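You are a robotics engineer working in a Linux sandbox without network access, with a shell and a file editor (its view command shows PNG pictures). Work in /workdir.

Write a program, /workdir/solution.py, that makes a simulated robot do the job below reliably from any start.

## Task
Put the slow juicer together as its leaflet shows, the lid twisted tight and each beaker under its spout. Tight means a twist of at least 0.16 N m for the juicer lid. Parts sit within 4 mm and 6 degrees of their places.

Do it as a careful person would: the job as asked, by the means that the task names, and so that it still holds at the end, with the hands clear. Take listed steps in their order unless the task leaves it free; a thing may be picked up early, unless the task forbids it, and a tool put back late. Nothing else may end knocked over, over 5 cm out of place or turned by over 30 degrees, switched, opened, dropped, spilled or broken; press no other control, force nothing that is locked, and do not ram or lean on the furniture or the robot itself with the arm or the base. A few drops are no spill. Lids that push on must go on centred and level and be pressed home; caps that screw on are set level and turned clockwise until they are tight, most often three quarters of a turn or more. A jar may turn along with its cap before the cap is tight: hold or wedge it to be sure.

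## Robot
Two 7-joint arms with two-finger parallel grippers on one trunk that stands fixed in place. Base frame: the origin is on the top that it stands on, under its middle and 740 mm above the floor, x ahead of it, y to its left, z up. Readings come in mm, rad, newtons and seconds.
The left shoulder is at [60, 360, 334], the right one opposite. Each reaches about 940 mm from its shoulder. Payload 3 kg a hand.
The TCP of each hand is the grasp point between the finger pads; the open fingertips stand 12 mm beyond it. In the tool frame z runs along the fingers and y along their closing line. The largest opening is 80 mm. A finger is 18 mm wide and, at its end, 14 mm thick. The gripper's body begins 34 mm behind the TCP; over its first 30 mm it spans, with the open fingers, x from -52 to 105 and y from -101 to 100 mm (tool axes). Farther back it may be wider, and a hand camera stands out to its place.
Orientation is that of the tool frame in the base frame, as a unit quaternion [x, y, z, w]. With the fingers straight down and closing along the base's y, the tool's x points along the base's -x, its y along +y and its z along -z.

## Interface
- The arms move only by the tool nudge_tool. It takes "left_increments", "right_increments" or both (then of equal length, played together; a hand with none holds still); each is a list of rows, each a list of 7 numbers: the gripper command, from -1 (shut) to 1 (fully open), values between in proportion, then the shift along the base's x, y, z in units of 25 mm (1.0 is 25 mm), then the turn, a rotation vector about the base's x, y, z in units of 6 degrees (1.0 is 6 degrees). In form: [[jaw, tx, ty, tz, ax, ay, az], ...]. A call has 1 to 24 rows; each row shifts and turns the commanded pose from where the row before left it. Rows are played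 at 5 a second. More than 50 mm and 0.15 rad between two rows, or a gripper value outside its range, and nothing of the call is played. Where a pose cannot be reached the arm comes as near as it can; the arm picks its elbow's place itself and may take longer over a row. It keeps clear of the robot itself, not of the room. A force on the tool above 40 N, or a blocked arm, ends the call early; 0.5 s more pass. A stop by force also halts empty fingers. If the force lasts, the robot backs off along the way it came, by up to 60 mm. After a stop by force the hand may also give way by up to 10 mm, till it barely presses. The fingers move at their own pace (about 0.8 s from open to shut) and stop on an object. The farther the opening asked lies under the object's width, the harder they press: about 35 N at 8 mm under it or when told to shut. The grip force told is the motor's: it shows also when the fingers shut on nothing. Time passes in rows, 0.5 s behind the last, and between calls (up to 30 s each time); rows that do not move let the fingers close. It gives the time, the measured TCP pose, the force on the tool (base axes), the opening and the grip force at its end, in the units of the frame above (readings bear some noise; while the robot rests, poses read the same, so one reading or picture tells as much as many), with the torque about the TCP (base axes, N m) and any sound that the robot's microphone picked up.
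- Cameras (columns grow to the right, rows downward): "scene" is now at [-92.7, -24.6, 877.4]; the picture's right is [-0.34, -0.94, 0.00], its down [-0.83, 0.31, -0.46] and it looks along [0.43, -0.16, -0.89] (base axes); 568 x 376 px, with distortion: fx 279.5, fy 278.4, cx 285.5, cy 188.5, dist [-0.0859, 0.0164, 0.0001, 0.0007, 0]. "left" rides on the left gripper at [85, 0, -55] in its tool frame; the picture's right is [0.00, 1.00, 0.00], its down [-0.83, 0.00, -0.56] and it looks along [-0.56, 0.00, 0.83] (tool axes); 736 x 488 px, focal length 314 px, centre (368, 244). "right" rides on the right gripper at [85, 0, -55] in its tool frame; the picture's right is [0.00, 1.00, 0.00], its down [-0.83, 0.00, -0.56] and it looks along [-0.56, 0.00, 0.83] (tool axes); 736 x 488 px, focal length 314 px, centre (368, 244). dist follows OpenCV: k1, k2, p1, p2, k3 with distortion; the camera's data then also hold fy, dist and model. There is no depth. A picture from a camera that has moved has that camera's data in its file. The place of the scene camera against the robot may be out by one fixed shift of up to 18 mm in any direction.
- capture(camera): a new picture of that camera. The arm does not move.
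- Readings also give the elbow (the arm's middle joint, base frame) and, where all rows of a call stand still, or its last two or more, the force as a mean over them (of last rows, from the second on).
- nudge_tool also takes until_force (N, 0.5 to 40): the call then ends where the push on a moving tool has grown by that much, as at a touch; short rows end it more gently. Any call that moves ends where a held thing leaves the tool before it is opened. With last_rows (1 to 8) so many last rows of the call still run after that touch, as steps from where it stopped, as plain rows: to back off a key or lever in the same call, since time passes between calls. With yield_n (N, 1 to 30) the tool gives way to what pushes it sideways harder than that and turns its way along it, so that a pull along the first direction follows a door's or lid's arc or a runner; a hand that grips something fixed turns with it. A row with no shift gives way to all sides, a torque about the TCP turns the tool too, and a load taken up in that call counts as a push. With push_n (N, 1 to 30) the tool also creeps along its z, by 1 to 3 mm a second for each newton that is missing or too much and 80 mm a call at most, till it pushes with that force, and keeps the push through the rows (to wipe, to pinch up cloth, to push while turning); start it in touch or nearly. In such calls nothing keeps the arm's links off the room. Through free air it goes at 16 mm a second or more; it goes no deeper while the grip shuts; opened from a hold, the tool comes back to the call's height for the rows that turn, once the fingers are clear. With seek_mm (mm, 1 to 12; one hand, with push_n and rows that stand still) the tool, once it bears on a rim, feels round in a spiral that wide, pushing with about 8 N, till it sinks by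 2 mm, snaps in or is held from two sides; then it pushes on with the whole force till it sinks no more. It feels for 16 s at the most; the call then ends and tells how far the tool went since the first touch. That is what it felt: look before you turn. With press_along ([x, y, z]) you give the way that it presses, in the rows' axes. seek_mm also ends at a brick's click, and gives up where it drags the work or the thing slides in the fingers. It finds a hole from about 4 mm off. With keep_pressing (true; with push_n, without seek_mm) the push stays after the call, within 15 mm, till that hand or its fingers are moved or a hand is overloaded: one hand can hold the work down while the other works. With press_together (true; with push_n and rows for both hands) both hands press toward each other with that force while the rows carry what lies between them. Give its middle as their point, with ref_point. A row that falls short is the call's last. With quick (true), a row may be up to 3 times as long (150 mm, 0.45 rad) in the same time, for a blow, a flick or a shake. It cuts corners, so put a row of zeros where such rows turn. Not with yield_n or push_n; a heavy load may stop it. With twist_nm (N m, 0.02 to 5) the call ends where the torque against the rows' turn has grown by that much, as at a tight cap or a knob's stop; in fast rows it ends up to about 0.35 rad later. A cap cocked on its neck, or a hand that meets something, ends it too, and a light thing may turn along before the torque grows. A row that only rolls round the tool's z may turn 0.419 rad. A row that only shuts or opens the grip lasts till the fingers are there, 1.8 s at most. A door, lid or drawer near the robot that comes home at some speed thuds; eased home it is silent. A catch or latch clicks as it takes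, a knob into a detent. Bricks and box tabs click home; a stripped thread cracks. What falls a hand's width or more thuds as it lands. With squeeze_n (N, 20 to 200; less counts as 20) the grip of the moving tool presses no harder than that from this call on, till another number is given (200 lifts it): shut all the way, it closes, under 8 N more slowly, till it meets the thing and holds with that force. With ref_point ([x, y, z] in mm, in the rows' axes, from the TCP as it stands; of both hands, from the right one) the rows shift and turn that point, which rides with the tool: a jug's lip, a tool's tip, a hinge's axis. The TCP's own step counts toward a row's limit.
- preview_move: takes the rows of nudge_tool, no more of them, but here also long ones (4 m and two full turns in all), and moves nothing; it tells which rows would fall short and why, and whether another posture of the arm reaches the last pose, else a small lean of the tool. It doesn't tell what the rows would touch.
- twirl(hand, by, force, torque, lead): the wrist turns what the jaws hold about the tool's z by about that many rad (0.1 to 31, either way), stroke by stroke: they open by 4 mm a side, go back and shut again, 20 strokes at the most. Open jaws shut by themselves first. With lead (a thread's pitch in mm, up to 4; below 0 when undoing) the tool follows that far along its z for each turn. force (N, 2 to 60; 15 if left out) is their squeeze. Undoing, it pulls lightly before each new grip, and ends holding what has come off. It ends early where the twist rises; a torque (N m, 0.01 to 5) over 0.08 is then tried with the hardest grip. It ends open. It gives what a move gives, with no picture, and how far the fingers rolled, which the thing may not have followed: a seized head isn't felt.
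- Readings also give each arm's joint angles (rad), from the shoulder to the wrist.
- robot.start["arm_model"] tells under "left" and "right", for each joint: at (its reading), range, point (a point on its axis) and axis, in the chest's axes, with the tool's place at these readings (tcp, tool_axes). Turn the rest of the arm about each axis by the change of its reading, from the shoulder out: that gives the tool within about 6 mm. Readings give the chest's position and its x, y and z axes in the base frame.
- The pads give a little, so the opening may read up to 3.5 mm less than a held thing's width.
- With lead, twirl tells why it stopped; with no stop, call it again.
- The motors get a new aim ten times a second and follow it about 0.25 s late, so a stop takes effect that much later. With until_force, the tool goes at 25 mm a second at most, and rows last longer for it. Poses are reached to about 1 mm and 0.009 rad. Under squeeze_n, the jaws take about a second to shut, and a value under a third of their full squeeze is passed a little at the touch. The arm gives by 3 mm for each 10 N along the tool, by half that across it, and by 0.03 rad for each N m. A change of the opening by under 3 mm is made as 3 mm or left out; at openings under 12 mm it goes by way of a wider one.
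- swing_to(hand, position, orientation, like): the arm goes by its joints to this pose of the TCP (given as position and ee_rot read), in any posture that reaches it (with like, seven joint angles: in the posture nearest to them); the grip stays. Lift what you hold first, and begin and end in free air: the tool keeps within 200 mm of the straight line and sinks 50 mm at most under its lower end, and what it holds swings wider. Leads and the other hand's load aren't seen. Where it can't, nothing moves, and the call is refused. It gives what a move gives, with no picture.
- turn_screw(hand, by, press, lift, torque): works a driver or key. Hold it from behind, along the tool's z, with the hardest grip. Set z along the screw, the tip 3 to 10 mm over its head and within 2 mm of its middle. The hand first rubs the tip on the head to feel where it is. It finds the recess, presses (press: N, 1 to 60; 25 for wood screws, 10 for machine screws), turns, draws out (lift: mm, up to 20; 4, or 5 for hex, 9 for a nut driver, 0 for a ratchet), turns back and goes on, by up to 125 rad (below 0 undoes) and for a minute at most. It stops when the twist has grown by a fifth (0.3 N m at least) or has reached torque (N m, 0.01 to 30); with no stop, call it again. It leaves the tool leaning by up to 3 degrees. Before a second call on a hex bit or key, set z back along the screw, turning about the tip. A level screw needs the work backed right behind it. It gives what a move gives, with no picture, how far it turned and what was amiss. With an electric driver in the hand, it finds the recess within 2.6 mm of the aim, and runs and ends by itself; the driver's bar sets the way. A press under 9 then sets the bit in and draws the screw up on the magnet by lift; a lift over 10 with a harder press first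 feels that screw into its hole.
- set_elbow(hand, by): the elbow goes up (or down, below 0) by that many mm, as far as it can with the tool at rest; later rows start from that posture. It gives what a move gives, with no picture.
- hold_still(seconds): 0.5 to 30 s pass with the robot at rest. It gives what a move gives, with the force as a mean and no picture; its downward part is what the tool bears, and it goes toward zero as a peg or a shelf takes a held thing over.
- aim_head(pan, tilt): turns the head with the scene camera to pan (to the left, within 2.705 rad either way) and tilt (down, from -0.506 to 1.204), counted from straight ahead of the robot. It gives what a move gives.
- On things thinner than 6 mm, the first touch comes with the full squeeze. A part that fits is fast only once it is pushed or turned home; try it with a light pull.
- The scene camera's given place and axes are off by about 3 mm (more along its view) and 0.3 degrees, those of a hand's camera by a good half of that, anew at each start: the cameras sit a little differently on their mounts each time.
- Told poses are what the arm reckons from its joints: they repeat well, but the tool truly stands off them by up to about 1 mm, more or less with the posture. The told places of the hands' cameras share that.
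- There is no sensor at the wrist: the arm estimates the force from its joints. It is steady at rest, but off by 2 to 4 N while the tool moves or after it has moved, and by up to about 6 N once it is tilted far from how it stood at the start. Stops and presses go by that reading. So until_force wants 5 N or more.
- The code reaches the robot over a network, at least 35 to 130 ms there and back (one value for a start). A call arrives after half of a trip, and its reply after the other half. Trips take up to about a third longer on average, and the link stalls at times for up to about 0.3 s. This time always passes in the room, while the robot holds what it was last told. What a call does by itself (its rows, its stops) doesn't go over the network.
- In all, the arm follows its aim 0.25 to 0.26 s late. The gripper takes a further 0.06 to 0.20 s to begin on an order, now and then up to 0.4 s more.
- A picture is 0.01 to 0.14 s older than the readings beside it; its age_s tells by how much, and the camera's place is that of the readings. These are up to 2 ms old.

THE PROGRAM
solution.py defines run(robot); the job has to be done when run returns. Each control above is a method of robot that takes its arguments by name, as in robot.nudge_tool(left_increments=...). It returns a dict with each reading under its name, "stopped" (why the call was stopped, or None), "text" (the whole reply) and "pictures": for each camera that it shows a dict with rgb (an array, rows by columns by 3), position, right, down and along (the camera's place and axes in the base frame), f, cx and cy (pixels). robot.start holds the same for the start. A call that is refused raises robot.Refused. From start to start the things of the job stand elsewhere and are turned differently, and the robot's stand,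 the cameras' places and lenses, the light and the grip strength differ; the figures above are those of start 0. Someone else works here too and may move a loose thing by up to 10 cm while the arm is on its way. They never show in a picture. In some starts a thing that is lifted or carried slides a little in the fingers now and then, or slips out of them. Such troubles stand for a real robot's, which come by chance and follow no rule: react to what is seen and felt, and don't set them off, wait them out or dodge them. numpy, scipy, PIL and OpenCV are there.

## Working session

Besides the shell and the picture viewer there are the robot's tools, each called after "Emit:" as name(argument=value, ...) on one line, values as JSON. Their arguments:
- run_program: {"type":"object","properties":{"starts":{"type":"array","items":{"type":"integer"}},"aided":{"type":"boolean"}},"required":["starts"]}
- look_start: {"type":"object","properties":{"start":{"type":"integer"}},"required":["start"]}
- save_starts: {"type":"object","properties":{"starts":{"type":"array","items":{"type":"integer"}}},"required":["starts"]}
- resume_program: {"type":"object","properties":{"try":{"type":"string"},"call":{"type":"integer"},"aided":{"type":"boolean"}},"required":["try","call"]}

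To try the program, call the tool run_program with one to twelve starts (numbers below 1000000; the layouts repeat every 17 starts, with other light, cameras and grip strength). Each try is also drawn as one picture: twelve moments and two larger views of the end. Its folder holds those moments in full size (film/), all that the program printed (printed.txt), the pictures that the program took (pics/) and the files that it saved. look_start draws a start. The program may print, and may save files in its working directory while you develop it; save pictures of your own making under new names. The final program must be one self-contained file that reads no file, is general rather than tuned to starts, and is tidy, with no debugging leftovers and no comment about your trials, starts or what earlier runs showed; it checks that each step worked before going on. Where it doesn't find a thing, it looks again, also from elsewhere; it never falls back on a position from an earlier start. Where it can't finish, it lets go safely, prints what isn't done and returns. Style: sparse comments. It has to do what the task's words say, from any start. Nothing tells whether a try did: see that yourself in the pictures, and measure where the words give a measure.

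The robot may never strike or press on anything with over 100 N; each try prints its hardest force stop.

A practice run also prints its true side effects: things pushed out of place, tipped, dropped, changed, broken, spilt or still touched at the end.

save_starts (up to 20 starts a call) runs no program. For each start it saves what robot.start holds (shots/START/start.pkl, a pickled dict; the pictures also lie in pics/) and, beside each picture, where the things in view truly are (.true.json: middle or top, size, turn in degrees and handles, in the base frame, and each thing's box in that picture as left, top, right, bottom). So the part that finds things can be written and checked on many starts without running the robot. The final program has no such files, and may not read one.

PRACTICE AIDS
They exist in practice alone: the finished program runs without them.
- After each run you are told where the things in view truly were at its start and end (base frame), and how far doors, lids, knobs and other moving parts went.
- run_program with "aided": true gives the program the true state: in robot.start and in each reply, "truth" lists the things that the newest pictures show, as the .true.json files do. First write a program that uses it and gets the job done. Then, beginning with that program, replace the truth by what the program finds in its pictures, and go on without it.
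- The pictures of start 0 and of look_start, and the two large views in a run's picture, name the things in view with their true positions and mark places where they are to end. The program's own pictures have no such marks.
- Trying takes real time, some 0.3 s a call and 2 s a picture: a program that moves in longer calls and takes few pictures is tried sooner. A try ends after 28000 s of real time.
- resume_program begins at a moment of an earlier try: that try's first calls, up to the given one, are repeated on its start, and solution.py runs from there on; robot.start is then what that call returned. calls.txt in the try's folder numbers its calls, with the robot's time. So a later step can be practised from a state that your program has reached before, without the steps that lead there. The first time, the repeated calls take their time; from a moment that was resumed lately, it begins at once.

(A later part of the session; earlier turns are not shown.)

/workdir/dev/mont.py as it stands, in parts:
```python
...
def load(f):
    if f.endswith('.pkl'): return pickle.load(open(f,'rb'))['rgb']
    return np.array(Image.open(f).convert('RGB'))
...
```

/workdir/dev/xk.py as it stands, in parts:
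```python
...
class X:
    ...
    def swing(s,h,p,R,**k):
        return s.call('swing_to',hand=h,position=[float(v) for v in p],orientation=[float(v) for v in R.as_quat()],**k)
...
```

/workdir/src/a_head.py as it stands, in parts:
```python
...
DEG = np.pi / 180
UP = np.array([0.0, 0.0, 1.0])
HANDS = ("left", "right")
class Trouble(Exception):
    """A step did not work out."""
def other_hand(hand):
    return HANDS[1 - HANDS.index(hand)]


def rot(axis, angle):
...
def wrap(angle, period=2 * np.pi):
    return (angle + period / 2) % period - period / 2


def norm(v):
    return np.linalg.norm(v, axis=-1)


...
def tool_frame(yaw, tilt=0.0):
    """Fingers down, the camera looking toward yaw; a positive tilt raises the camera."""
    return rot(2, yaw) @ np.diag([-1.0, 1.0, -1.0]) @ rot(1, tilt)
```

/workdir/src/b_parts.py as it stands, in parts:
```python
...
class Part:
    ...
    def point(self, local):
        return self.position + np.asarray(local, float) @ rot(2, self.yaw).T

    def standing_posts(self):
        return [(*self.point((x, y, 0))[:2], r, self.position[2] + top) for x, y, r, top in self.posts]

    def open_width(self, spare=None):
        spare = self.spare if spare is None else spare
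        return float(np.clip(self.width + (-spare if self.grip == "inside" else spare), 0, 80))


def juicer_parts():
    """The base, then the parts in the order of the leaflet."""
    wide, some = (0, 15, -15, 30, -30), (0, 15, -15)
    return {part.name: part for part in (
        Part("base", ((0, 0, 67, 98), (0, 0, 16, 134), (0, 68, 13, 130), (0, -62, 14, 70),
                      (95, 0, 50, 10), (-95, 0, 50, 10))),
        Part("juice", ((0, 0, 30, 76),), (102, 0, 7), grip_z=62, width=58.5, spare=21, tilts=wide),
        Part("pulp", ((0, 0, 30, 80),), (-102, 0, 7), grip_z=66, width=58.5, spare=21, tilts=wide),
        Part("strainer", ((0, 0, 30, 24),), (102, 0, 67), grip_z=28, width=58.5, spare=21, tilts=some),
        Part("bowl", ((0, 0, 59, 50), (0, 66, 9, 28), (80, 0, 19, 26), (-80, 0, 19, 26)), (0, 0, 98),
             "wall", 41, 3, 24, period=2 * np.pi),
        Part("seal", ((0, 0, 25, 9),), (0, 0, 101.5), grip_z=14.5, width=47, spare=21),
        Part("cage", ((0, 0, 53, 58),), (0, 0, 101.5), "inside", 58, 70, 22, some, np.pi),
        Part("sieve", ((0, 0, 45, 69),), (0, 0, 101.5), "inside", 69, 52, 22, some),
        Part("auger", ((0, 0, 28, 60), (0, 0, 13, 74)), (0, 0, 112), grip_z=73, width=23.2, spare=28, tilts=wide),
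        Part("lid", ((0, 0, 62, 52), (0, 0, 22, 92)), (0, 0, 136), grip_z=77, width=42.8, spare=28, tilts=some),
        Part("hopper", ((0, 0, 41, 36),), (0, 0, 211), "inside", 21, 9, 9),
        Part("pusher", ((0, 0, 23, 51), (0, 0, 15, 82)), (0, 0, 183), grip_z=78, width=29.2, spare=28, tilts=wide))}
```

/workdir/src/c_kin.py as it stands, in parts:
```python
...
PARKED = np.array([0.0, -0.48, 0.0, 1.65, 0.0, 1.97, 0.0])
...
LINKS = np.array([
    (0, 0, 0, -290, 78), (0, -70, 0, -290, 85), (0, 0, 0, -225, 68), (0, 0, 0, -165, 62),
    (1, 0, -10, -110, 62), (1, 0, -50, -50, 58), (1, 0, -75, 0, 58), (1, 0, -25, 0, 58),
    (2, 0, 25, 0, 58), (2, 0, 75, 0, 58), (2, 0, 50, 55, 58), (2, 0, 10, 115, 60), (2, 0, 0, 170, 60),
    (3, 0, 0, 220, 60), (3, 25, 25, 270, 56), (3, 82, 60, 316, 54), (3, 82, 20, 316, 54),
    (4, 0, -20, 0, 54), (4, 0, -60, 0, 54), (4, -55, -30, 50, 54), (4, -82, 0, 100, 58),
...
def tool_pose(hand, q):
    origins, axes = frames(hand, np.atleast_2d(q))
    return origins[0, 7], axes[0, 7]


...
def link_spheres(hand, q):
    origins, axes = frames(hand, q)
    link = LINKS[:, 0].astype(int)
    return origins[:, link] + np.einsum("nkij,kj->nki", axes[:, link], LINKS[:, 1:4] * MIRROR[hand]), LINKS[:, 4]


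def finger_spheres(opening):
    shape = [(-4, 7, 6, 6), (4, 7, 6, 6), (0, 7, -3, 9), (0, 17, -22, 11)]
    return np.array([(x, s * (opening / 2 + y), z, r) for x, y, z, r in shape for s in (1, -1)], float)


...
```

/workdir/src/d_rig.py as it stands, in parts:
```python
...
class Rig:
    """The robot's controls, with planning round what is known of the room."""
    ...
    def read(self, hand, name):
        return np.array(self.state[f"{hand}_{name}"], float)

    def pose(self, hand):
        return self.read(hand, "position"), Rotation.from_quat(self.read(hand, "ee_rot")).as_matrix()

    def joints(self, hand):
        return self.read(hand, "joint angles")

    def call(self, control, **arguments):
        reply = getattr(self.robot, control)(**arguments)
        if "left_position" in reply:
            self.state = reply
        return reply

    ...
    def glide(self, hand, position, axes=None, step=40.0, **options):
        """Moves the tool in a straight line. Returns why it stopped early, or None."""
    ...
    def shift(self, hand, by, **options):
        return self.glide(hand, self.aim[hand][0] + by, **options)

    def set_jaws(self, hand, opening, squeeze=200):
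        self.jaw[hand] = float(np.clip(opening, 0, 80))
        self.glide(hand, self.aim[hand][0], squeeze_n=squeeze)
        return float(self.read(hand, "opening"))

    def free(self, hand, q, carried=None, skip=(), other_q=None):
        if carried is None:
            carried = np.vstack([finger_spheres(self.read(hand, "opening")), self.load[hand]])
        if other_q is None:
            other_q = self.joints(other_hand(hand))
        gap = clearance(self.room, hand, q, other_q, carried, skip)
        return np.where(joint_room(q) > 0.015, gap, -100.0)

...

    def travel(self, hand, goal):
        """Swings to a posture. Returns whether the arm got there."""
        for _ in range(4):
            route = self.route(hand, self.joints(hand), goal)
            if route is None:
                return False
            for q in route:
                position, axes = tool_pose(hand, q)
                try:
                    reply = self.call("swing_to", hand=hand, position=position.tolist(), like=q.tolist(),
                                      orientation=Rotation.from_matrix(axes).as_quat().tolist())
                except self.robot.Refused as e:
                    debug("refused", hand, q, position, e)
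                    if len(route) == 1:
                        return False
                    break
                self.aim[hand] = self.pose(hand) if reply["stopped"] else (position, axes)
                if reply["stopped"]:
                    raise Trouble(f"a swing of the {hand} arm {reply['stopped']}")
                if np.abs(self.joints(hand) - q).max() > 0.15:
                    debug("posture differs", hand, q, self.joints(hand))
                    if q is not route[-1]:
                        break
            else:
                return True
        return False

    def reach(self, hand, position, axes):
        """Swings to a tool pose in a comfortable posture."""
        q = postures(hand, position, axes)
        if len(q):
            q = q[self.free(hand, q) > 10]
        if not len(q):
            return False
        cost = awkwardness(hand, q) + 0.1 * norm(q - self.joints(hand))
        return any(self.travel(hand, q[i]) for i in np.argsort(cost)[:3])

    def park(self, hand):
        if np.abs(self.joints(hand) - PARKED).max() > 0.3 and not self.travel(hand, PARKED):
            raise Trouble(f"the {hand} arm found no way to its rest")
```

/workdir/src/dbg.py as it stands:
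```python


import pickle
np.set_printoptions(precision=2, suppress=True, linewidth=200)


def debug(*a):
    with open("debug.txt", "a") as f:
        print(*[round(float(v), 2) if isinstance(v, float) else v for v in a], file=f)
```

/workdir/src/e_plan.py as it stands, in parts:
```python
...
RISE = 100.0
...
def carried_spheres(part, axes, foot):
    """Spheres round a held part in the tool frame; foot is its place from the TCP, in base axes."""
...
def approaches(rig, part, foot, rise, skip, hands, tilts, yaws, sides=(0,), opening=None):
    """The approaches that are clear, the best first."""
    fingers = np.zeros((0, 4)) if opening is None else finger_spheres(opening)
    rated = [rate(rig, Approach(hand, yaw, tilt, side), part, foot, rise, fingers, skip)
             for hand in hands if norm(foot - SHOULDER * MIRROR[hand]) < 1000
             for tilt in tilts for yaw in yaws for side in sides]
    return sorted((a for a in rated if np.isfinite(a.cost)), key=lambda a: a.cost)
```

```bash
cd /workdir && cat shots/9/pics/*scene.true.json | head -c 1500; echo; cat > src/x_mech.py <<'EOF'

NAMES={'juice beaker':'juice','pulp beaker':'pulp','foam strainer':'strainer','juicing bowl':'bowl','shaft seal':'seal','wiper cage':'cage','sieve cone':'sieve','auger':'auger','juicer lid':'lid','hopper':'hopper','pusher':'pusher','juicer base':'base','juicer leaflet':'leaflet'}
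TRUE = {}
def snap(rig, c, name=None):
    r = rig.robot.capture(camera=c)
    for t in r.get('truth') or []:
        if t['name'] in NAMES: TRUE[NAMES[t['name']]] = t
    if name:
        p = dict(r['pictures'][c]); p['truth'] = r.get('truth'); p['hand'] = c; p['state'] = {k: v for k, v in rig.state.items() if k.startswith(c)}
        pickle.dump(p, open(name + '.pkl', 'wb'))

def sync(parts, n):
    t = TRUE[n]; p = parts[n]
    p.yaw = t['yaw'] * DEG
    p.position = np.array([*t['centre'][:2], t['centre'][2] - t['size'][2] / 2])
    if n == 'bowl': p.position = p.point((0, -7.7, 0))

def local(parts, n):
    t = TRUE[n]; b = parts['base']
    return (np.array(t['centre']) - b.position) @ rot(2, b.yaw), t['size'], round(wrap(t['yaw'] * DEG - b.yaw) / DEG, 1)

def camera_over(spot, yaw, tilt):
    axes = tool_frame(yaw, tilt)
    return spot - axes @ [85, 0, -55], axes

def brief(rig, h):
    return rig.pose(h)[0], rig.read(h, 'force'), rig.read(h, 'torque'), rig.read(h, 'opening'), rig.read(h, 'grasp_force'), rig.state.get('stopped'), rig.state.get('sound')

COAX = ('base','bowl','seal','cage','sieve','auger','lid','hopper','pusher')
def fetch(rig, parts, n):
    p = parts[n]; base = parts['base']
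    rig.room.posts = {k: v.standing_posts() for k, v in parts.items()}
    yaws = np.arange(24) * 15 * DEG
    A = approaches(rig, p, p.position, RISE, (n,), HANDS, np.array(p.tilts) * DEG, yaws, (1, -1) if p.grip == 'wall' else (0,), p.open_width())
    seat = base.point(p.seat); inner = p.seat[0] == 0
    skip = COAX if inner else (n, 'juice')
    rise = 90
    best = None
    for a in A[:25]:
        if p.grip == 'wall' and (a.side * a.axes[:, 1]) @ rot(2, p.yaw)[:, 1] > 0.7: continue
        ys = yaws if not p.period else a.yaw + base.yaw - p.yaw + np.arange(0, 2 * np.pi - 0.01, p.period)
        B = approaches(rig, p, seat, rise, skip, [a.hand], [a.tilt], ys, (a.side,), None if inner else p.open_width(10))
        if B and (best is None or a.cost + B[0].cost < best[0]): best = a.cost + B[0].cost, a, B[0]
    _, a, b = best; h = a.hand
    debug('PLAN', n, h, a.yaw / DEG, a.tilt / DEG, a.side, a.cost, b.yaw / DEG, b.cost)
    rig.park(other_hand(h))
    rig.set_jaws(h, p.open_width())
    assert rig.travel(h, a.top)
    for k in range(3):
        snap(rig, h, f'{n}_hover'); old = p.position; sync(parts, n)
        tcp = a.tcp(p, p.position)
        rig.glide(h, tcp + RISE * UP * 0.6, a.axes)
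        snap(rig, h); sync(parts, n)
        if norm(a.tcp(p, p.position) - tcp) > 3: debug('moved'); rig.shift(h, 40 * UP); continue
        rig.glide(h, tcp, step=5, until_force=6)
        snap(rig, h, f'{n}_around'); sync(parts, n)
        if norm(a.tcp(p, p.position) - tcp) > 3: debug('moved late'); rig.shift(h, 100 * UP); continue
        break
    debug('down', brief(rig, h))
    if p.grip == 'inside': rig.set_jaws(h, p.width + 9)
    elif n == 'seal': rig.set_jaws(h, 46)
    else: rig.set_jaws(h, 0, 25)
    debug('grip', brief(rig, h))
    rig.shift(h, RISE * UP, step=25)
    snap(rig, h, f'{n}_held')
    debug('held', brief(rig, h), TRUE[n]['centre'], TRUE[n]['size'], TRUE[n]['yaw'], 'was', p.position, p.yaw / DEG)
    del rig.room.posts[n]
    rig.load[h] = carried_spheres(p, a.axes, p.position - tcp)
    assert rig.travel(h, b.top)
    rig.glide(h, b.tcp(p, seat) + rise * UP, b.axes)
    snap(rig, h, f'{n}_over'); sync(parts, n)
    off = p.position - rig.pose(h)[0]
    debug('over', local(parts, n), off - (seat - b.tcp(p, seat)))
    goal = seat - off
    rig.glide(h, goal + 60 * UP)
    return h, goal

def let_go(rig, parts, n, h, spare=None):
    p = parts[n]
    snap(rig, h, f'{n}_set'); debug('before release', local(parts, n), brief(rig, h))
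    rig.set_jaws(h, p.open_width(spare))
    rig.load[h] = np.zeros((0, 4))
    rig.shift(h, 90 * UP, step=20)
    snap(rig, h, f'{n}_done'); debug('released', local(parts, n)); sync(parts, n)

def run(robot):
    rig = Rig(robot); parts = juicer_parts()
    for h in sorted(HANDS, key=lambda h: -rig.pose(h)[0][2]): rig.park(h)
    for c in ('scene', 'left', 'right'): snap(rig, c)
    for n in parts: sync(parts, n)
    lf = TRUE['leaflet']['centre']; rig.room.leaflets = [(lf[1] - 215, lf[1] + 215, lf[0] - 108)]; rig.room.side = -560
    for n in list(parts)[1:]:
        h, goal = fetch(rig, parts, n)
        stop = rig.glide(h, goal - (8 if n in ('juice', 'pulp', 'strainer', 'bowl', 'seal') else 25) * UP, step=4, until_force=6)
        debug('contact', stop, rig.pose(h)[0] - goal, brief(rig, h))
        debug(rig.state['text'][:300])
        let_go(rig, parts, n, h, 10)
EOF
cat src/a_head.py src/dbg.py src/b_parts.py src/c_kin.py src/d_rig.py src/e_plan.py src/x_mech.py > solution.py
```

```text
{"time_s": 0.0, "things": [{"name": "juicer base", "centre": [372.0, 15.0, 67.0], "size": [284.0, 164.0, 134.0], "yaw": -90.0, "tilt": 0, "foot_top_z": [0.0, 134.0], "box": [238, 154, 323, 216]}, {"name": "juice beaker", "centre": [453.0, 451.0, 38.0], "size": [60.0, 60.0, 76.0], "yaw": -166.0, "tilt": 0, "foot_top_z": [0.0, 76.0], "box": [141, 153, 165, 179]}, {"name": "foam strainer", "centre": [252.0, 244.0, 12.0], "size": [60.0, 60.0, 24.0], "yaw": -64.0, "tilt": 0, "foot_top_z": [0.0, 24.0], "box": [196, 215, 216, 233]}, {"name": "pulp beaker", "centre": [298.0, 500.0, 40.0], "size": [60.0, 60.0, 80.0], "yaw": 53.0, "tilt": 0, "foot_top_z": [0.0, 80.0], "box": [113, 193, 142, 219]}, {"name": "shaft seal", "centre": [191.0, 65.0, 5.0], "size": [50.0, 50.0, 9.0], "yaw": 130.0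, "tilt": 0, "foot_top_z": [0.0, 9.0], "box": [254, 237, 271, 254]}, {"name": "wiper cage", "centre": [285.0, 364.0, 29.0], "size": [105.0, 105.0, 58.0], "yaw": -80.0, "tilt": 0, "foot_top_z": [0.0, 58.0], "box": [150, 194, 189, 232]}, {"name": "pusher", "centre": [334.0, -416.0, 41.0], "size": [46.0, 46.0, 82.0], "yaw": 32.0, "tilt": 0, "foot_top_z": [0.0, 82.0], "box": [405, 189, 424, 210]}, {"name": "sieve cone", "centre": [175.0, -60.0, 35.0], "size": [91.0, 91.0, 70.0], "yaw": -168.0, "tilt": 0, "foot_top_z": [0.0, 70.0], "box": [289, 229, 321, 261]}, {"name": "auger", "centre": [183.0, -276.0, 37.0], "size": [55.0, 54.0, 74.0], "yaw": 20.0, "tilt": 0, "foot_top_z": [0.0, 74.0], "box": [367, 236, 
```

Emit:
run_program(starts=[9], aided=true)

```text
start 9: the program crashed; ended at 5 s after 5 calls; force stops 0; side effects: none; picture: runs/013_start9/film.png
truly, at the start (base frame, mm): juicer base middle [372.0, 15.0, 67.0], turned -90.0 degrees; juice beaker middle [453.0, 451.0, 38.0], turned -166.0 degrees; foam strainer middle [252.0, 244.0, 12.0], turned -64.0 degrees; pulp beaker middle [298.0, 500.0, 40.0], turned 53.0 degrees; shaft seal middle [191.0, 65.0, 5.0], turned 130.0 degrees; wiper cage middle [285.0, 364.0, 29.0], turned -80.0 degrees; pusher middle [334.0, -416.0, 41.0], turned 32.0 degrees; sieve cone middle [175.0, -60.0, 35.0], turned -168.0 degrees; auger middle [183.0, -276.0, 37.0], turned 20.0 degrees; juicing bowl middle [457.0, 280.0, 25.0], turned -90.0 degrees; hopper middle [277.0, -259.0, 18.0], turned 2.0 degrees; juicer lid middle [600.0, -23.0, 46.0], turned 73.0 degrees; juicer leaflet middle [636.0, 285.0, 133.0], turned -90.0 degrees
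truly, at the end (base frame, mm): juicer base middle [372.0, 15.0, 67.0], turned -90.0 degrees; juice beaker middle [453.0, 451.0, 38.0], turned -166.0 degrees; foam strainer middle [252.0, 244.0, 12.0], turned -64.0 degrees; pulp beaker middle [298.0, 500.0, 40.0], turned 53.0 degrees; shaft seal middle [191.0, 65.0, 5.0], turned 130.0 degrees; wiper cage middle [285.0, 364.0, 29.0], turned -80.0 degrees; pusher middle [334.0, -416.0, 41.0], turned 32.0 degrees; sieve cone middle [175.0, -60.0, 35.0], turned -168.0 degrees; auger middle [183.0, -276.0, 37.0], turned 20.0 degrees; juicing bowl middle [457.0, 280.0, 25.0], turned -90.0 degrees; hopper middle [277.0, -259.0, 18.0], turned 2.0 degrees; juicer lid middle [600.0, -23.0, 46.0], turned 73.0 degrees
Traceback (most recent call last):
  File "solution.py", line 591, in run
    lf = TRUE['leaflet']['centre']; rig.room.leaflets = [(lf[1] - 215, lf[1] + 215, lf[0] - 108)]; rig.room.side = -560
         ~~~~^^^^^^^^^^^
KeyError: 'leaflet'
```

```bash
cd /workdir && python - <<'EOF'
s=open('src/x_mech.py').read()
s=s.replace("    for c in ('scene', 'left', 'right'): snap(rig, c)\n","    for t in robot.start['truth']:\n        if t['name'] in NAMES: TRUE[NAMES[t['name']]] = t\n    for c in ('scene', 'left', 'right'): snap(rig, c)\n")
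open('src/x_mech.py','w').write(s)
EOF
cat > mk.sh <<'EOF'
#!/bin/bash
cd /workdir; cat $(for n in "$@"; do echo src/$n.py; done) > solution.py; python -c "import ast;ast.parse(open('/workdir/solution.py').read())"
EOF
chmod +x mk.sh; ./mk.sh a_head dbg b_parts c_kin d_rig e_plan x_mech
```

```text
(no output)
```

Emit:
run_program(starts=[9], aided=true)

```text
start 9: the program crashed; ended at 56 s after 42 calls; force stops 0; side effects: jc pulp is still touched; picture: runs/014_start9/film.png
truly, at the start (base frame, mm): juicer base middle [372.0, 15.0, 67.0], turned -90.0 degrees; juice beaker middle [453.0, 451.0, 38.0], turned -166.0 degrees; foam strainer middle [252.0, 244.0, 12.0], turned -64.0 degrees; pulp beaker middle [298.0, 500.0, 40.0], turned 53.0 degrees; shaft seal middle [191.0, 65.0, 5.0], turned 130.0 degrees; wiper cage middle [285.0, 364.0, 29.0], turned -80.0 degrees; pusher middle [334.0, -416.0, 41.0], turned 32.0 degrees; sieve cone middle [175.0, -60.0, 35.0], turned -168.0 degrees; auger middle [183.0, -276.0, 37.0], turned 20.0 degrees; juicing bowl middle [457.0, 280.0, 25.0], turned -90.0 degrees; hopper middle [277.0, -259.0, 18.0], turned 2.0 degrees; juicer lid middle [600.0, -23.0, 46.0], turned 73.0 degrees; juicer leaflet middle [636.0, 285.0, 133.0], turned -90.0 degrees
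truly, at the end (base frame, mm): juicer base middle [372.0, 15.0, 67.0], turned -90.0 degrees; juice beaker middle [372.0, -87.0, 45.0], turned -55.0 degrees; foam strainer middle [252.0, 244.0, 12.0], turned -64.0 degrees; pulp beaker middle [298.0, 500.0, 140.0], turned 53.0 degrees; shaft seal middle [191.0, 65.0, 5.0], turned 130.0 degrees; wiper cage middle [285.0, 364.0, 29.0], turned -80.0 degrees; pusher middle [334.0, -416.0, 41.0], turned 32.0 degrees; sieve cone middle [175.0, -60.0, 35.0], turned -168.0 degrees; auger middle [183.0, -276.0, 37.0], turned 20.0 degrees; juicing bowl middle [457.0, 280.0, 25.0], turned -90.0 degrees; hopper middle [277.0, -259.0, 18.0], turned 2.0 degrees; juicer lid middle [600.0, -23.0, 46.0], turned 73.0 degrees; juicer leaflet middle [636.0, 285.0, 133.0], turned -90.0 degrees; lunch tray middle [347.0, 885.0, 9.0], turned -90.0 degrees
Traceback (most recent call last):
  File "solution.py", line 595, in run
    h, goal = fetch(rig, parts, n)
              ~~~~~^^^^^^^^^^^^^^^
  File "solution.py", line 569, in fetch
    assert rig.travel(h, b.top)
           ~~~~~~~~~~^^^^^^^^^^
AssertionError
```

```bash
cd /workdir && cat runs/014_start9/debug.txt | cut -c1-420; tail -5 runs/014_start9/calls.txt | cut -c1-300
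```

```text
PLAN juice left 345.0 0.0 0 0.45 90.0 2.17
moved
down (array([440.6, 534.1,  61.8]), array([ 0.6, -1.4,  3.5]), array([0.2 , 0.26, 0.13]), array(80.1), array(0.1), None, None)
grip (array([440.5, 534.1,  62. ]), array([ 0.6, -1.5,  3.6]), array([0.2 , 0.27, 0.14]), array(58.5), array(26.1), None, None)
held (array([439.4, 534.2, 161.9]), array([ 0.6, -0.1, -0.3]), array([-0.09,  0.13, -0.06]), array(58.5), array(26.3), None, None) [439.0, 534.0, 138.0] [60.0, 60.0, 76.0] -160.0 was [440. 534.   0.] -160.0
over (array([102.,  -0., 135.]), [60.0, 60.0, 76.0], 35.0) [ 0.4 -0.2 -0.1]
contact stopped in row 17 (left hand): the force on the tool changed by as much as was asked; the commanded pose now lies on the row's line, as far along as the tool got [0.6 0.1 0.1] (array([372.2, -86.7,  69.2]), array([-1.1, -1.5,  3.2]), array([ 0.04,  0.02, -0.03]), array(58.5), array(26.6), "stopped in row 17 (left hand): the force on the tool changed by as much as was asked; the commanded pose now lies on the 
time: 34.2
left_position: [372.2, -86.7, 69.2]
left_ee_rot: [0.708, -0.706, 0.001, 0.001]
left_force: [-1.1, -1.5, 3.2]
left_torque: [0.04, 0.02, -0.03]
left_opening: 58.5
left_grasp_force: 26.6
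left_joint angles: [0.115, 0.66, 0.805, 2.173, -0.826, 0.646, -3.196]
left_elbow: [291.1, 273.8, 547.9]
r
before release (array([102.,  -0.,  45.]), [60.0, 60.0, 76.0], 35.0) (array([372.2, -86.7,  69.2]), array([-1.1, -1.5,  3.2]), array([ 0.04,  0.02, -0.03]), array(58.5), array(26.6), "stopped in row 17 (left hand): the force on the tool changed by as much as was asked; the commanded pose now lies on the row's line, as far along as the tool got", None)
released (array([102.,  -0.,  45.]), [60.0, 60.0, 76.0], 35.0)
PLAN pulp left 30.0 -15.0 0 2.43 270.0 1.89
down (array([297.9, 499.7,  65.7]), array([ 0.8, -3. ,  2. ]), array([0.28, 0.28, 0.2 ]), array(79.6), array(0.), None, None)
grip (array([298. , 499.7,  65.8]), array([ 0.9, -3.1,  2.4]), array([0.26, 0.29, 0.2 ]), array(58.5), array(25.8), None, None)
held (array([297.8, 499.9, 166.1]), array([ 0.2, -2.2,  0. ]), array([ 0.19, -0.03,  0.05]), array(58.5), array(26.2), None, None) [298.0, 500.0, 140.0] [60.0, 60.0, 80.0] 53.0 was [298. 500.   0.] 53.0
refused left [ 0.1  -0.18  0.6   2.79  0.76  0.44 -1.56] [372. 117. 163.] it found no way there; nothing moved
37 52.3 s nudge_tool
38 52.4 s capture
39 54.2 s nudge_tool
40 55.6 s nudge_tool
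41 55.8 s capture
```

```bash
cd /workdir && cat > src/x_t.py <<'EOF'

def run(robot):
    rig = Rig(robot); h='left'; rig.jaw[h]=0
    debug(rig.joints(h), rig.pose(h)[0])
    q0 = rig.joints(h)
    def sw(q, dz=0, like=True):
        p, a = tool_pose(h, np.array(q)); p = p + dz*UP
        try:
            kw = dict(like=list(map(float,q))) if like else {}
            t=rig.state['time']
            rig.call('swing_to', hand=h, position=p.tolist(), orientation=Rotation.from_matrix(a).as_quat().tolist(), **kw)
            debug('ok', p, rig.joints(h), rig.state['time']-t); rig.aim[h]=rig.pose(h); return True
        except robot.Refused as e:
            debug('refused', p, np.array(q), e); return False
    g=np.array([0.1,-0.18,0.6,2.79,0.76,0.44,-1.56])
    for dz in (0,15,30,50,80,120):
        if sw(g,dz): break
    for dz in (80,50,30,15,0):
        sw(g,dz)
    for dz in (80,50,30,15,0):
        sw(q0,dz)
    sw(g)
    sw(PARKED)
    sw(g)
EOF
./mk.sh a_head dbg b_parts c_kin d_rig e_plan x_t
```

```text
(no output)
```

Emit:
resume_program(try="014_start9", call=41)

```text
start 9: the program ran to its end; ended at 62 s after 19 calls; force stops 0; side effects: jc pulp is still touched; picture: runs/015_start9/film.png
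truly, at the start (base frame, mm): juicer base middle [372.0, 15.0, 67.0], turned -90.0 degrees; juice beaker middle [453.0, 451.0, 38.0], turned -166.0 degrees; foam strainer middle [252.0, 244.0, 12.0], turned -64.0 degrees; pulp beaker middle [298.0, 500.0, 40.0], turned 53.0 degrees; shaft seal middle [191.0, 65.0, 5.0], turned 130.0 degrees; wiper cage middle [285.0, 364.0, 29.0], turned -80.0 degrees; pusher middle [334.0, -416.0, 41.0], turned 32.0 degrees; sieve cone middle [175.0, -60.0, 35.0], turned -168.0 degrees; auger middle [183.0, -276.0, 37.0], turned 20.0 degrees; juicing bowl middle [457.0, 280.0, 25.0], turned -90.0 degrees; hopper middle [277.0, -259.0, 18.0], turned 2.0 degrees; juicer lid middle [600.0, -23.0, 46.0], turned 73.0 degrees; juicer leaflet middle [636.0, 285.0, 133.0], turned -90.0 degrees
truly, at the end (base frame, mm): juicer base middle [372.0, 15.0, 67.0], turned -90.0 degrees; juice beaker middle [372.0, -87.0, 45.0], turned -55.0 degrees; foam strainer middle [252.0, 244.0, 12.0], turned -64.0 degrees; pulp beaker middle [298.0, 501.0, 140.0], turned 53.0 degrees; shaft seal middle [191.0, 65.0, 5.0], turned 130.0 degrees; wiper cage middle [285.0, 364.0, 29.0], turned -80.0 degrees; pusher middle [334.0, -416.0, 41.0], turned 32.0 degrees; sieve cone middle [175.0, -60.0, 35.0], turned -168.0 degrees; auger middle [183.0, -276.0, 37.0], turned 20.0 degrees; juicing bowl middle [457.0, 280.0, 25.0], turned -90.0 degrees; hopper middle [277.0, -259.0, 18.0], turned 2.0 degrees; juicer lid middle [600.0, -23.0, 46.0], turned 73.0 degrees; juicer leaflet middle [636.0, 285.0, 133.0], turned -90.0 degrees; lunch tray middle [347.0, 885.0, 9.0], turned -90.0 degrees
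```

```bash
cd /workdir && cat runs/015_start9/debug.txt | cut -c1-250
```

```text
[ 0.41 -0.29 -0.7   2.8   2.46 -0.39 -2.3 ] [297.6 499.9 166.1]
refused [370.51 117.52 161.61] [ 0.1  -0.18  0.6   2.79  0.76  0.44 -1.56] it found no way there; nothing moved
refused [370.51 117.52 176.61] [ 0.1  -0.18  0.6   2.79  0.76  0.44 -1.56] it found no way there; nothing moved
refused [370.51 117.52 191.61] [ 0.1  -0.18  0.6   2.79  0.76  0.44 -1.56] it found no way there; nothing moved
refused [370.51 117.52 211.61] [ 0.1  -0.18  0.6   2.79  0.76  0.44 -1.56] it found no way there; nothing moved
refused [370.51 117.52 241.61] [ 0.1  -0.18  0.6   2.79  0.76  0.44 -1.56] it found no way there; nothing moved
refused [370.51 117.52 281.61] [ 0.1  -0.18  0.6   2.79  0.76  0.44 -1.56] it found no way there; nothing moved
refused [370.51 117.52 241.61] [ 0.1  -0.18  0.6   2.79  0.76  0.44 -1.56] it found no way there; nothing moved
refused [370.51 117.52 211.61] [ 0.1  -0.18  0.6   2.79  0.76  0.44 -1.56] it found no way there; nothing moved
refused [370.51 117.52 191.61] [ 0.1  -0.18  0.6   2.79  0.76  0.44 -1.56] it found no way there; nothing moved
refused [370.51 117.52 176.61] [ 0.1  -0.18  0.6   2.79  0.76  0.44 -1.56] it found no way there; nothing moved
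refused [370.51 117.52 161.61] [ 0.1  -0.18  0.6   2.79  0.76  0.44 -1.56] it found no way there; nothing moved
refused [297.5  500.33 245.89] [ 0.41 -0.29 -0.7   2.8   2.46 -0.39 -2.3 ] it found no way there; nothing moved
ok [297.5  500.33 215.89] [ 0.3  -0.42 -0.61  2.73  2.58 -0.57 -2.46] 2.7
ok [297.5  500.33 195.89] [ 0.35 -0.38 -0.65  2.77  2.52 -0.5  -2.4 ] 1.0
ok [297.5  500.33 180.89] [ 0.41 -0.35 -0.69  2.79  2.46 -0.46 -2.32] 1.0
ok [297.5  500.33 165.89] [ 0.41 -0.29 -0.7   2.8   2.45 -0.39 -2.3 ] 0.9
refused [370.51 117.52 161.61] [ 0.1  -0.18  0.6   2.79  0.76  0.44 -1.56] it found no way there; nothing moved
refused [396.97 360.   671.31] [ 0.   -0.48  0.    1.65  0.    1.97  0.  ] it found no way there; nothing moved
refused [370.51 117.52 161.61] [ 0.1  -0.18  0.6   2.79  0.76  0.44 -1.56] it found no way there; nothing moved
```

```bash
cd /workdir && cat > src/x_t.py <<'EOF'

def run(robot):
    rig = Rig(robot); h='left'; rig.jaw[h]=0
    debug(rig.joints(h), rig.pose(h)[0])
    q0 = rig.joints(h)
    def sw(q, dz=0, like=True):
        p, a = tool_pose(h, np.array(q)); p = p + dz*UP
        try:
            kw = dict(like=list(map(float,q))) if like else {}
            t=rig.state['time']
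            rig.call('swing_to', hand=h, position=p.tolist(), orientation=Rotation.from_matrix(a).as_quat().tolist(), **kw)
            debug('ok', p, a[:,2], np.array(q), rig.joints(h), rig.state['time']-t); rig.aim[h]=rig.pose(h); return True
        except robot.Refused as e:
            debug('refused', p, a[:,2], np.array(q), e); return False
    g=np.array([0.1,-0.18,0.6,2.79,0.76,0.44,-1.56])
    rig.room.posts={}
    for t in np.linspace(0,1,9)[1:]:
        q=q0+t*(g-q0); debug(rig.free(h,q[None]))
        sw(q)
    debug('back'); 
    sw(q0)
    for t in np.linspace(1,0,3)[1:]:
        sw(q0+t*(g-q0))
    for t in np.linspace(0,1,5)[1:]:
        sw(q0+t*(PARKED-q0))
    sw(q0)
EOF
./mk.sh a_head dbg b_parts c_kin d_rig e_plan x_t
```

```text
(no output)
```

Emit:
resume_program(try="014_start9", call=41)

```text
start 9: the program ran to its end; ended at 75 s after 16 calls; force stops 0; side effects: jc pulp is still touched; picture: runs/016_start9/film.png
truly, at the start (base frame, mm): juicer base middle [372.0, 15.0, 67.0], turned -90.0 degrees; juice beaker middle [453.0, 451.0, 38.0], turned -166.0 degrees; foam strainer middle [252.0, 244.0, 12.0], turned -64.0 degrees; pulp beaker middle [298.0, 500.0, 40.0], turned 53.0 degrees; shaft seal middle [191.0, 65.0, 5.0], turned 130.0 degrees; wiper cage middle [285.0, 364.0, 29.0], turned -80.0 degrees; pusher middle [334.0, -416.0, 41.0], turned 32.0 degrees; sieve cone middle [175.0, -60.0, 35.0], turned -168.0 degrees; auger middle [183.0, -276.0, 37.0], turned 20.0 degrees; juicing bowl middle [457.0, 280.0, 25.0], turned -90.0 degrees; hopper middle [277.0, -259.0, 18.0], turned 2.0 degrees; juicer lid middle [600.0, -23.0, 46.0], turned 73.0 degrees; juicer leaflet middle [636.0, 285.0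, 133.0], turned -90.0 degrees
truly, at the end (base frame, mm): juicer base middle [372.0, 15.0, 67.0], turned -90.0 degrees; juice beaker middle [372.0, -87.0, 45.0], turned -55.0 degrees; foam strainer middle [252.0, 244.0, 12.0], turned -64.0 degrees; pulp beaker middle [391.0, 360.0, 647.0], turned 23.0 degrees; shaft seal middle [191.0, 65.0, 5.0], turned 130.0 degrees; wiper cage middle [285.0, 364.0, 29.0], turned -80.0 degrees; pusher middle [334.0, -416.0, 41.0], turned 32.0 degrees; sieve cone middle [175.0, -60.0, 35.0], turned -168.0 degrees; auger middle [183.0, -276.0, 37.0], turned 20.0 degrees; juicing bowl middle [457.0, 280.0, 25.0], turned -90.0 degrees; hopper middle [277.0, -259.0, 18.0], turned 2.0 degrees; juicer lid middle [600.0, -23.0, 46.0], turned 73.0 degrees
```

```bash
cd /workdir && cat runs/016_start9/debug.txt | cut -c1-250
```

```text
[ 0.41 -0.29 -0.7   2.8   2.46 -0.39 -2.3 ] [297.5 500.2 166. ]
[80.3]
ok [349.73 496.18 177.99] [ 0.36  0.15 -0.92] [ 0.37 -0.28 -0.54  2.8   2.24 -0.29 -2.21] [ 0.34 -0.27 -0.51  2.79  2.27 -0.28 -2.23] 1.1
[95.36]
ok [400.86 469.45 191.8 ] [ 0.48  0.1  -0.87] [ 0.33 -0.26 -0.38  2.8   2.03 -0.19 -2.11] [ 0.3  -0.25 -0.35  2.77  2.13 -0.18 -2.22] 1.1
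[95.5]
ok [442.49 421.77 203.1 ] [ 0.54 -0.01 -0.84] [ 0.29 -0.25 -0.21  2.79  1.82 -0.08 -2.02] [ 0.3  -0.25 -0.22  2.8   1.79 -0.08 -1.99] 1.1
[95.64]
ok [467.63 358.53 208.58] [ 0.53 -0.14 -0.83] [ 0.25 -0.24 -0.05  2.79  1.61  0.02 -1.93] [ 0.26 -0.24 -0.05  2.8   1.58  0.02 -1.9 ] 1.2
[95.77]
ok [472.02 287.82 206.46] [ 0.46 -0.26 -0.85] [ 0.22 -0.22  0.11  2.79  1.4   0.13 -1.84] [ 0.23 -0.22  0.1   2.79  1.39  0.12 -1.83] 1.1
[95.91]
ok [454.9  218.82 196.7 ] [ 0.32 -0.33 -0.89] [ 0.18 -0.21  0.27  2.79  1.18  0.23 -1.74] [ 0.2  -0.21  0.26  2.79  1.19  0.23 -1.75] 1.2
[96.04]
ok [419.12 159.99 180.86] [ 0.16 -0.34 -0.93] [ 0.14 -0.19  0.44  2.79  0.97  0.34 -1.65] [ 0.22 -0.19  0.35  2.79  0.95  0.32 -1.64] 1.1
[96.18]
ok [370.51 117.52 161.61] [ 0.   -0.26 -0.97] [ 0.1  -0.18  0.6   2.79  0.76  0.44 -1.56] [ 0.09 -0.18  0.61  2.79  0.77  0.44 -1.57] 1.2
back
refused [297.5  500.33 165.89] [ 0.22  0.13 -0.97] [ 0.41 -0.29 -0.7   2.8   2.46 -0.39 -2.3 ] it found no way there; nothing moved
ok [467.63 358.53 208.58] [ 0.53 -0.14 -0.83] [ 0.25 -0.24 -0.05  2.79  1.61  0.02 -1.93] [ 0.23 -0.24 -0.03  2.8   1.59  0.03 -1.92] 2.4
refused [297.5  500.33 165.89] [ 0.22  0.13 -0.97] [ 0.41 -0.29 -0.7   2.8   2.46 -0.39 -2.3 ] it found no way there; nothing moved
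ok [553.41 504.59 346.38] [ 0.85 -0.11 -0.51] [ 0.31 -0.34 -0.52  2.51  1.84  0.2  -1.72] [ 0.25 -0.33 -0.48  2.52  1.84  0.22 -1.72] 1.8
ok [609.82 374.85 550.71] [ 0.69 -0.64 -0.34] [ 0.2  -0.39 -0.35  2.22  1.23  0.79 -1.15] [ 0.21 -0.39 -0.35  2.22  1.23  0.79 -1.15] 1.9
ok [521.44 299.82 624.31] [ 0.27 -0.61 -0.75] [ 0.1  -0.43 -0.18  1.94  0.61  1.38 -0.57] [ 0.11 -0.44 -0.18  1.94  0.61  1.38 -0.57] 1.7
ok [396.97 360.   671.31] [ 0. -0. -1.] [ 0.   -0.48  0.    1.65  0.    1.97  0.  ] [-0.   -0.48  0.    1.65 -0.    1.97  0.  ] 1.8
refused [297.5  500.33 165.89] [ 0.22  0.13 -0.97] [ 0.41 -0.29 -0.7   2.8   2.46 -0.39 -2.3 ] it found no way there; nothing moved
```

```bash
cd /workdir && python - <<'EOF'
s=open('src/d_rig.py').read()
a=s.index('    def travel(self'); b=s.index('    def reach(self')
s=s[:a]+'''    def swing(self, hand, start, goal):
        """Swings along one leg of a route, in halves where the whole is refused."""
        position, axes = tool_pose(hand, goal)
        try:
            reply = self.call("swing_to", hand=hand, position=position.tolist(), like=goal.tolist(),
                              orientation=Rotation.from_matrix(axes).as_quat().tolist())
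        except self.robot.Refused as e:
            debug("refused", hand, start, goal, position)
            middle = (start + goal) / 2
            return norm(goal - start) > 0.3 and self.swing(hand, start, middle) and self.swing(hand, middle, goal)
        self.aim[hand] = self.pose(hand) if reply["stopped"] else (position, axes)
        if reply["stopped"]:
            raise Trouble(f"a swing of the {hand} arm {reply['stopped']}")
        if np.abs(self.joints(hand) - goal).max() > 0.15:
            debug("posture differs", hand, goal, self.joints(hand))
        return np.abs(self.joints(hand) - goal).max() < 0.3

    def travel(self, hand, goal):
        """Goes to a posture. Returns whether the arm got there."""
        for _ in range(3):
            route = self.route(hand, self.joints(hand), goal)
            if route is None:
                debug("no route", hand, self.joints(hand), goal)
                return False
            if all(self.swing(hand, self.joints(hand), q) for q in route):
                return True
        return False

'''+s[b:]
open('src/d_rig.py','w').write(s)
s=open('src/x_mech.py').read()
s=s.replace("rig.state.get('stopped'), rig.state.get('sound')","(rig.state.get('stopped') or '')[:20], [l for l in rig.state['text'].split('\\n') if 'sound' in l or 'hear' in l]")
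s=s.replace("        debug(rig.state['text'][:300])\n","")
s=s.replace("debug('contact', stop, ","debug('contact', ")
s=s.replace("    return rig.pose(h)[0], rig.read(h, 'force'), rig.read(h, 'torque'), rig.read(h, 'opening'), rig.read(h, 'grasp_force'), ","    return '%s F%s T%s o%.1f g%.0f' % (rig.pose(h)[0], rig.read(h, 'force'), rig.read(h, 'torque'), rig.read(h, 'opening'), rig.read(h, 'grasp_force')), ")
open('src/x_mech.py','w').write(s)
EOF
./mk.sh a_head dbg b_parts c_kin d_rig e_plan x_mech
```

```text
(no output)
```

Emit:
run_program(starts=[9], aided=true)

```text
start 9: the program crashed; ended at 168 s after 115 calls; force stops 0; side effects: jc seal is still touched; picture: runs/017_start9/film.png
truly, at the start (base frame, mm): juicer base middle [372.0, 15.0, 67.0], turned -90.0 degrees; juice beaker middle [453.0, 451.0, 38.0], turned -166.0 degrees; foam strainer middle [252.0, 244.0, 12.0], turned -64.0 degrees; pulp beaker middle [298.0, 500.0, 40.0], turned 53.0 degrees; shaft seal middle [191.0, 65.0, 5.0], turned 130.0 degrees; wiper cage middle [285.0, 364.0, 29.0], turned -80.0 degrees; pusher middle [334.0, -416.0, 41.0], turned 32.0 degrees; sieve cone middle [175.0, -60.0, 35.0], turned -168.0 degrees; auger middle [183.0, -276.0, 37.0], turned 20.0 degrees; juicing bowl middle [457.0, 280.0, 25.0], turned -90.0 degrees; hopper middle [277.0, -259.0, 18.0], turned 2.0 degrees; juicer lid middle [600.0, -23.0, 46.0], turned 73.0 degrees; juicer leaflet middle [636.0, 285.0, 133.0], turned -90.0 degrees
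truly, at the end (base frame, mm): juicer base middle [372.0, 15.0, 67.0], turned -90.0 degrees; juice beaker middle [372.0, -87.0, 45.0], turned -64.0 degrees; foam strainer middle [373.0, -87.0, 79.0], turned -64.0 degrees; pulp beaker middle [372.0, 117.0, 47.0], turned -67.0 degrees; shaft seal middle [372.0, 16.0, 195.0], turned -6.0 degrees; wiper cage middle [285.0, 364.0, 29.0], turned -80.0 degrees; pusher middle [334.0, -416.0, 41.0], turned 32.0 degrees; sieve cone middle [175.0, -60.0, 35.0], turned -168.0 degrees; auger middle [183.0, -276.0, 37.0], turned 20.0 degrees; juicing bowl middle [379.0, 15.0, 125.0], turned -90.0 degrees; hopper middle [277.0, -259.0, 18.0], turned 2.0 degrees; juicer lid middle [600.0, -23.0, 46.0], turned 73.0 degrees; juicer leaflet middle [636.0, 285.0, 133.0], turned -90.0 degrees
Traceback (most recent call last):
  File "solution.py", line 596, in run
    h, goal = fetch(rig, parts, n)
              ~~~~~^^^^^^^^^^^^^^^
  File "solution.py", line 570, in fetch
    assert rig.travel(h, b.top)
           ~~~~~~~~~~^^^^^^^^^^
AssertionError
```

```bash
cd /workdir && cat runs/017_start9/debug.txt | cut -c1-230 | sed 's/array//g; s/  */ /g'
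```

```text
PLAN juice left 345.0 0.0 0 0.45 90.0 2.17
moved
down ('[390.8 506.3 61.8] F[-0.8 -2.3 1.4] T[ 0.29 0.05 -0.05] o80.1 g0', '', [])
grip ('[390.8 506.3 61.8] F[-0.7 -2.3 1.5] T[ 0.29 0.04 -0.05] o58.8 g26', '', [])
held ('[390.5 506. 161.9] F[ 0. -1.3 0.5] T[0.16 0. 0.04] o58.8 g26', '', []) [390.0, 506.0, 138.0] [60.0, 60.0, 76.0] -168.0 was [391. 506. 0.] -168.0
over (([103., -0., 135.]), [60.0, 60.0, 76.0], 26.0) [ 0.5 -0.5 -0.1]
contact [ 0.6 -0.1 -0.1] ('[372.1 -86.6 69. ] F[-0.2 -3.3 3.1] T[0.23 0.06 0.05] o58.8 g26', 'stopped in row 17 (l', [])
before release (([102., -0., 45.]), [60.0, 60.0, 76.0], 26.0) ('[372.1 -86.6 69. ] F[-0.2 -3.3 3.1] T[0.23 0.06 0.05] o58.8 g26', 'stopped in row 17 (l', [])
released (([102., -0., 45.]), [60.0, 60.0, 76.0], 26.0)
PLAN pulp left 30.0 -15.0 0 2.43 270.0 1.89
down ('[298.1 500.3 66.5] F[ 0.2 -2.1 2. ] T[0.26 0.1 0.09] o79.8 g0', '', [])
grip ('[298.2 500.3 66.2] F[ 0.1 -1.8 2.2] T[0.23 0.15 0.1 ] o58.5 g26', '', [])
held ('[297.5 499.9 166.4] F[ 0.2 -1. 0.4] T[0.13 0.13 0.04] o58.5 g26', '', []) [298.0, 500.0, 140.0] [60.0, 60.0, 80.0] 53.0 was [298. 500. 0.] 53.0
refused left [ 0.4 -0.29 -0.69 2.8 2.46 -0.39 -2.31] [ 0.1 -0.18 0.6 2.79 0.76 0.44 -1.56] [372. 117. 163.]
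refused left [ 0.4 -0.29 -0.69 2.8 2.46 -0.39 -2.31] [ 0.25 -0.24 -0.04 2.79 1.61 0.03 -1.93] [468.41 358.45 209.33]
over (([-102., 0., 137.]), [60.0, 60.0, 80.0], 23.0) [0. 0.3 0.3]
contact [0.3 0.2 0.4] ('[372.3 116.9 73.1] F[-1.6 -0.8 1.2] T[0.06 0.04 0.16] o58.5 g26', 'stopped in row 17 (l', [])
before release (([-102., 0., 47.]), [60.0, 60.0, 80.0], 23.0) ('[372.3 116.9 73.1] F[-1.6 -0.8 1.2] T[0.06 0.04 0.16] o58.5 g26', 'stopped in row 17 (l', [])
released (([-102., 0., 47.]), [60.0, 60.0, 80.0], 23.0)
PLAN strainer right 90.0 0.0 0 1.15 90.0 0.55
down ('[252.7 243.6 28.1] F[0.4 1. 0.5] T[-0.24 -0.12 -0.11] o80.1 g0', '', [])
grip ('[252.8 243.6 28.4] F[0.5 1.1 0.7] T[-0.25 -0.11 -0.1 ] o59.0 g25', '', [])
held ('[252.5 243.4 127.8] F[1.6 0.5 1.4] T[-0.14 0.04 -0.03] o59.0 g26', '', []) [252.0, 244.0, 112.0] [60.0, 60.0, 24.0] -64.0 was [252. 244. 0.] -64.0
over (([101., -0., 168.]), [60.0, 60.0, 24.0], 26.0) [ 0. 1. -0.5]
contact [ 0.9 0.3 -0.3] ('[372.9 -87.7 95.2] F[1.8 0.6 1.9] T[-0.1 0.16 -0.14] o59.0 g26', 'stopped in row 17 (r', [])
before release (([102., 1., 79.]), [60.0, 60.0, 24.0], 26.0) ('[372.9 -87.7 95.2] F[1.8 0.6 1.9] T[-0.1 0.16 -0.14] o59.0 g26', 'stopped in row 17 (r', [])
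released (([102., 1., 79.]), [60.0, 60.0, 24.0], 26.0)
PLAN bowl left 0.0 0.0 1 0.49 0.0 0.41
down ('[449.3 336.6 41.1] F[-0.4 -1.9 3. ] T[ 0.06 -0.07 0.01] o26.8 g0', '', [])
grip ('[449.2 336.5 41.2] F[-0.5 -1.9 2.9] T[ 0. -0.11 -0.01] o3.4 g26', '', [])
held ('[449.2 337. 141. ] F[-0.9 -2.1 -0.3] T[ 0.26 -0.08 0.07] o3.4 g26', '', []) [457.0, 281.0, 125.0] [193.0, 132.0, 50.0] -90.0 was [449.3 280. 0. ] -90.0
over (([ -1., 8., 212.]), [193.0, 132.0, 50.0], 0.0) [ 0.7 0.9 -0.6]
contact [-0.1 -0.1 1.4] ('[371.2 71. 141. ] F[ 0.1 -1.6 2.7] T[ 0.19 -0.03 0.02] o3.4 g26', 'stopped in row 16 (l', [])
before release (([ 0., 7., 125.]), [193.0, 132.0, 50.0], 0.0) ('[371.2 71. 141. ] F[ 0.1 -1.6 2.7] T[ 0.19 -0.03 0.02] o3.4 g26', 'stopped in row 16 (l', [])
released (([ 0., 7., 125.]), [193.0, 132.0, 50.0], 0.0)
PLAN seal right 285.0 0.0 0 1.21 150.0 0.6
down ('[191.3 65.2 15.4] F[1.6 0.4 0.4] T[-0.06 0.09 -0.09] o68.9 g0', '', [])
grip ('[191.2 65.2 15.6] F[1.5 0.3 1. ] T[-0.04 0.1 -0.12] o46.3 g1', '', [])
held ('[191.4 64.3 114.9] F[2.1 1.5 0.5] T[-0.29 0.05 -0.08] o46.3 g1', '', []) [191.0, 64.0, 104.0] [50.0, 50.0, 9.0] 129.0 was [191. 65. 0.5] 130.0
posture differs right [ 0.38 0.01 0.49 2.42 -0.01 0.71 -1.73] [ 0.07 0.02 0.81 2.41 -0.02 0.72 -1.73]
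posture differs right [ 0.38 0.01 0.49 2.42 -0.01 0.71 -1.73] [ 0.07 0.02 0.81 2.41 -0.02 0.72 -1.73]
posture differs right [ 0.38 0.01 0.49 2.42 -0.01 0.71 -1.73] [ 0.07 0.02 0.81 2.41 -0.02 0.72 -1.73]
```

```bash
cd /workdir && python - <<'EOF'
s=open('src/d_rig.py').read()
s=s.replace('''        if np.abs(self.joints(hand) - goal).max() > 0.15:
            debug("posture differs", hand, goal, self.joints(hand))
        return np.abs(self.joints(hand) - goal).max() < 0.3
''','''        if posture_gap(hand, self.joints(hand), goal) > 25:
            debug("posture differs", hand, goal, self.joints(hand))
        return posture_gap(hand, self.joints(hand), goal) < 50
''')
s=s.replace("if np.abs(self.joints(hand) - PARKED).max() > 0.3 and","if posture_gap(hand, self.joints(hand), PARKED) > 50 and")
open('src/d_rig.py','w').write(s)
s=open('src/c_kin.py').read()
s=s.replace('''def finger_spheres(''','''def posture_gap(hand, a, b):
    """How far apart the arm stands in two postures, from the elbow on."""
    spheres = link_spheres(hand, np.array([a, b]))[0][:, LINKS[:, 0] >= 3]
    return norm(spheres[0] - spheres[1]).max()


def finger_spheres(''')
open('src/c_kin.py','w').write(s)
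s=open('src/b_parts.py').read()
s=s.replace("(0, 0, 98),\n","(0, 0, 100),\n").replace("101.5","103.5")
open('src/b_parts.py','w').write(s)
EOF
./mk.sh a_head dbg b_parts c_kin d_rig e_plan x_mech
```

```text
(no output)
```

Emit:
run_program(starts=[9], aided=true)

```text
start 9: the program ran to its end; ended at 344 s after 235 calls; force stops 0; side effects: none; picture: runs/018_start9/film.png
truly, at the start (base frame, mm): juicer base middle [372.0, 15.0, 67.0], turned -90.0 degrees; juice beaker middle [453.0, 451.0, 38.0], turned -166.0 degrees; foam strainer middle [252.0, 244.0, 12.0], turned -64.0 degrees; pulp beaker middle [298.0, 500.0, 40.0], turned 53.0 degrees; shaft seal middle [191.0, 65.0, 5.0], turned 130.0 degrees; wiper cage middle [285.0, 364.0, 29.0], turned -80.0 degrees; pusher middle [334.0, -416.0, 41.0], turned 32.0 degrees; sieve cone middle [175.0, -60.0, 35.0], turned -168.0 degrees; auger middle [183.0, -276.0, 37.0], turned 20.0 degrees; juicing bowl middle [457.0, 280.0, 25.0], turned -90.0 degrees; hopper middle [277.0, -259.0, 18.0], turned 2.0 degrees; juicer lid middle [600.0, -23.0, 46.0], turned 73.0 degrees; juicer leaflet middle [636.0, 285.0, 133.0], turned -90.0 degrees
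truly, at the end (base frame, mm): juicer base middle [372.0, 15.0, 67.0], turned -90.0 degrees; juice beaker middle [372.0, -87.0, 45.0], turned -61.0 degrees; foam strainer middle [372.0, -86.0, 79.0], turned -64.0 degrees; pulp beaker middle [372.0, 117.0, 47.0], turned -67.0 degrees; shaft seal middle [373.0, 14.0, 109.0], turned -5.0 degrees; wiper cage middle [375.0, 14.0, 133.0], turned 92.0 degrees; pusher middle [372.0, 15.0, 243.0], turned 107.0 degrees; sieve cone middle [371.0, 16.0, 139.0], turned -151.0 degrees; auger middle [372.0, 15.0, 165.0], turned 110.0 degrees; juicing bowl middle [380.0, 15.0, 125.0], turned -90.0 degrees; hopper middle [373.0, 14.0, 238.0], turned 2.0 degrees; juicer lid middle [372.0, 14.0, 190.0], turned -32.0 degrees
```

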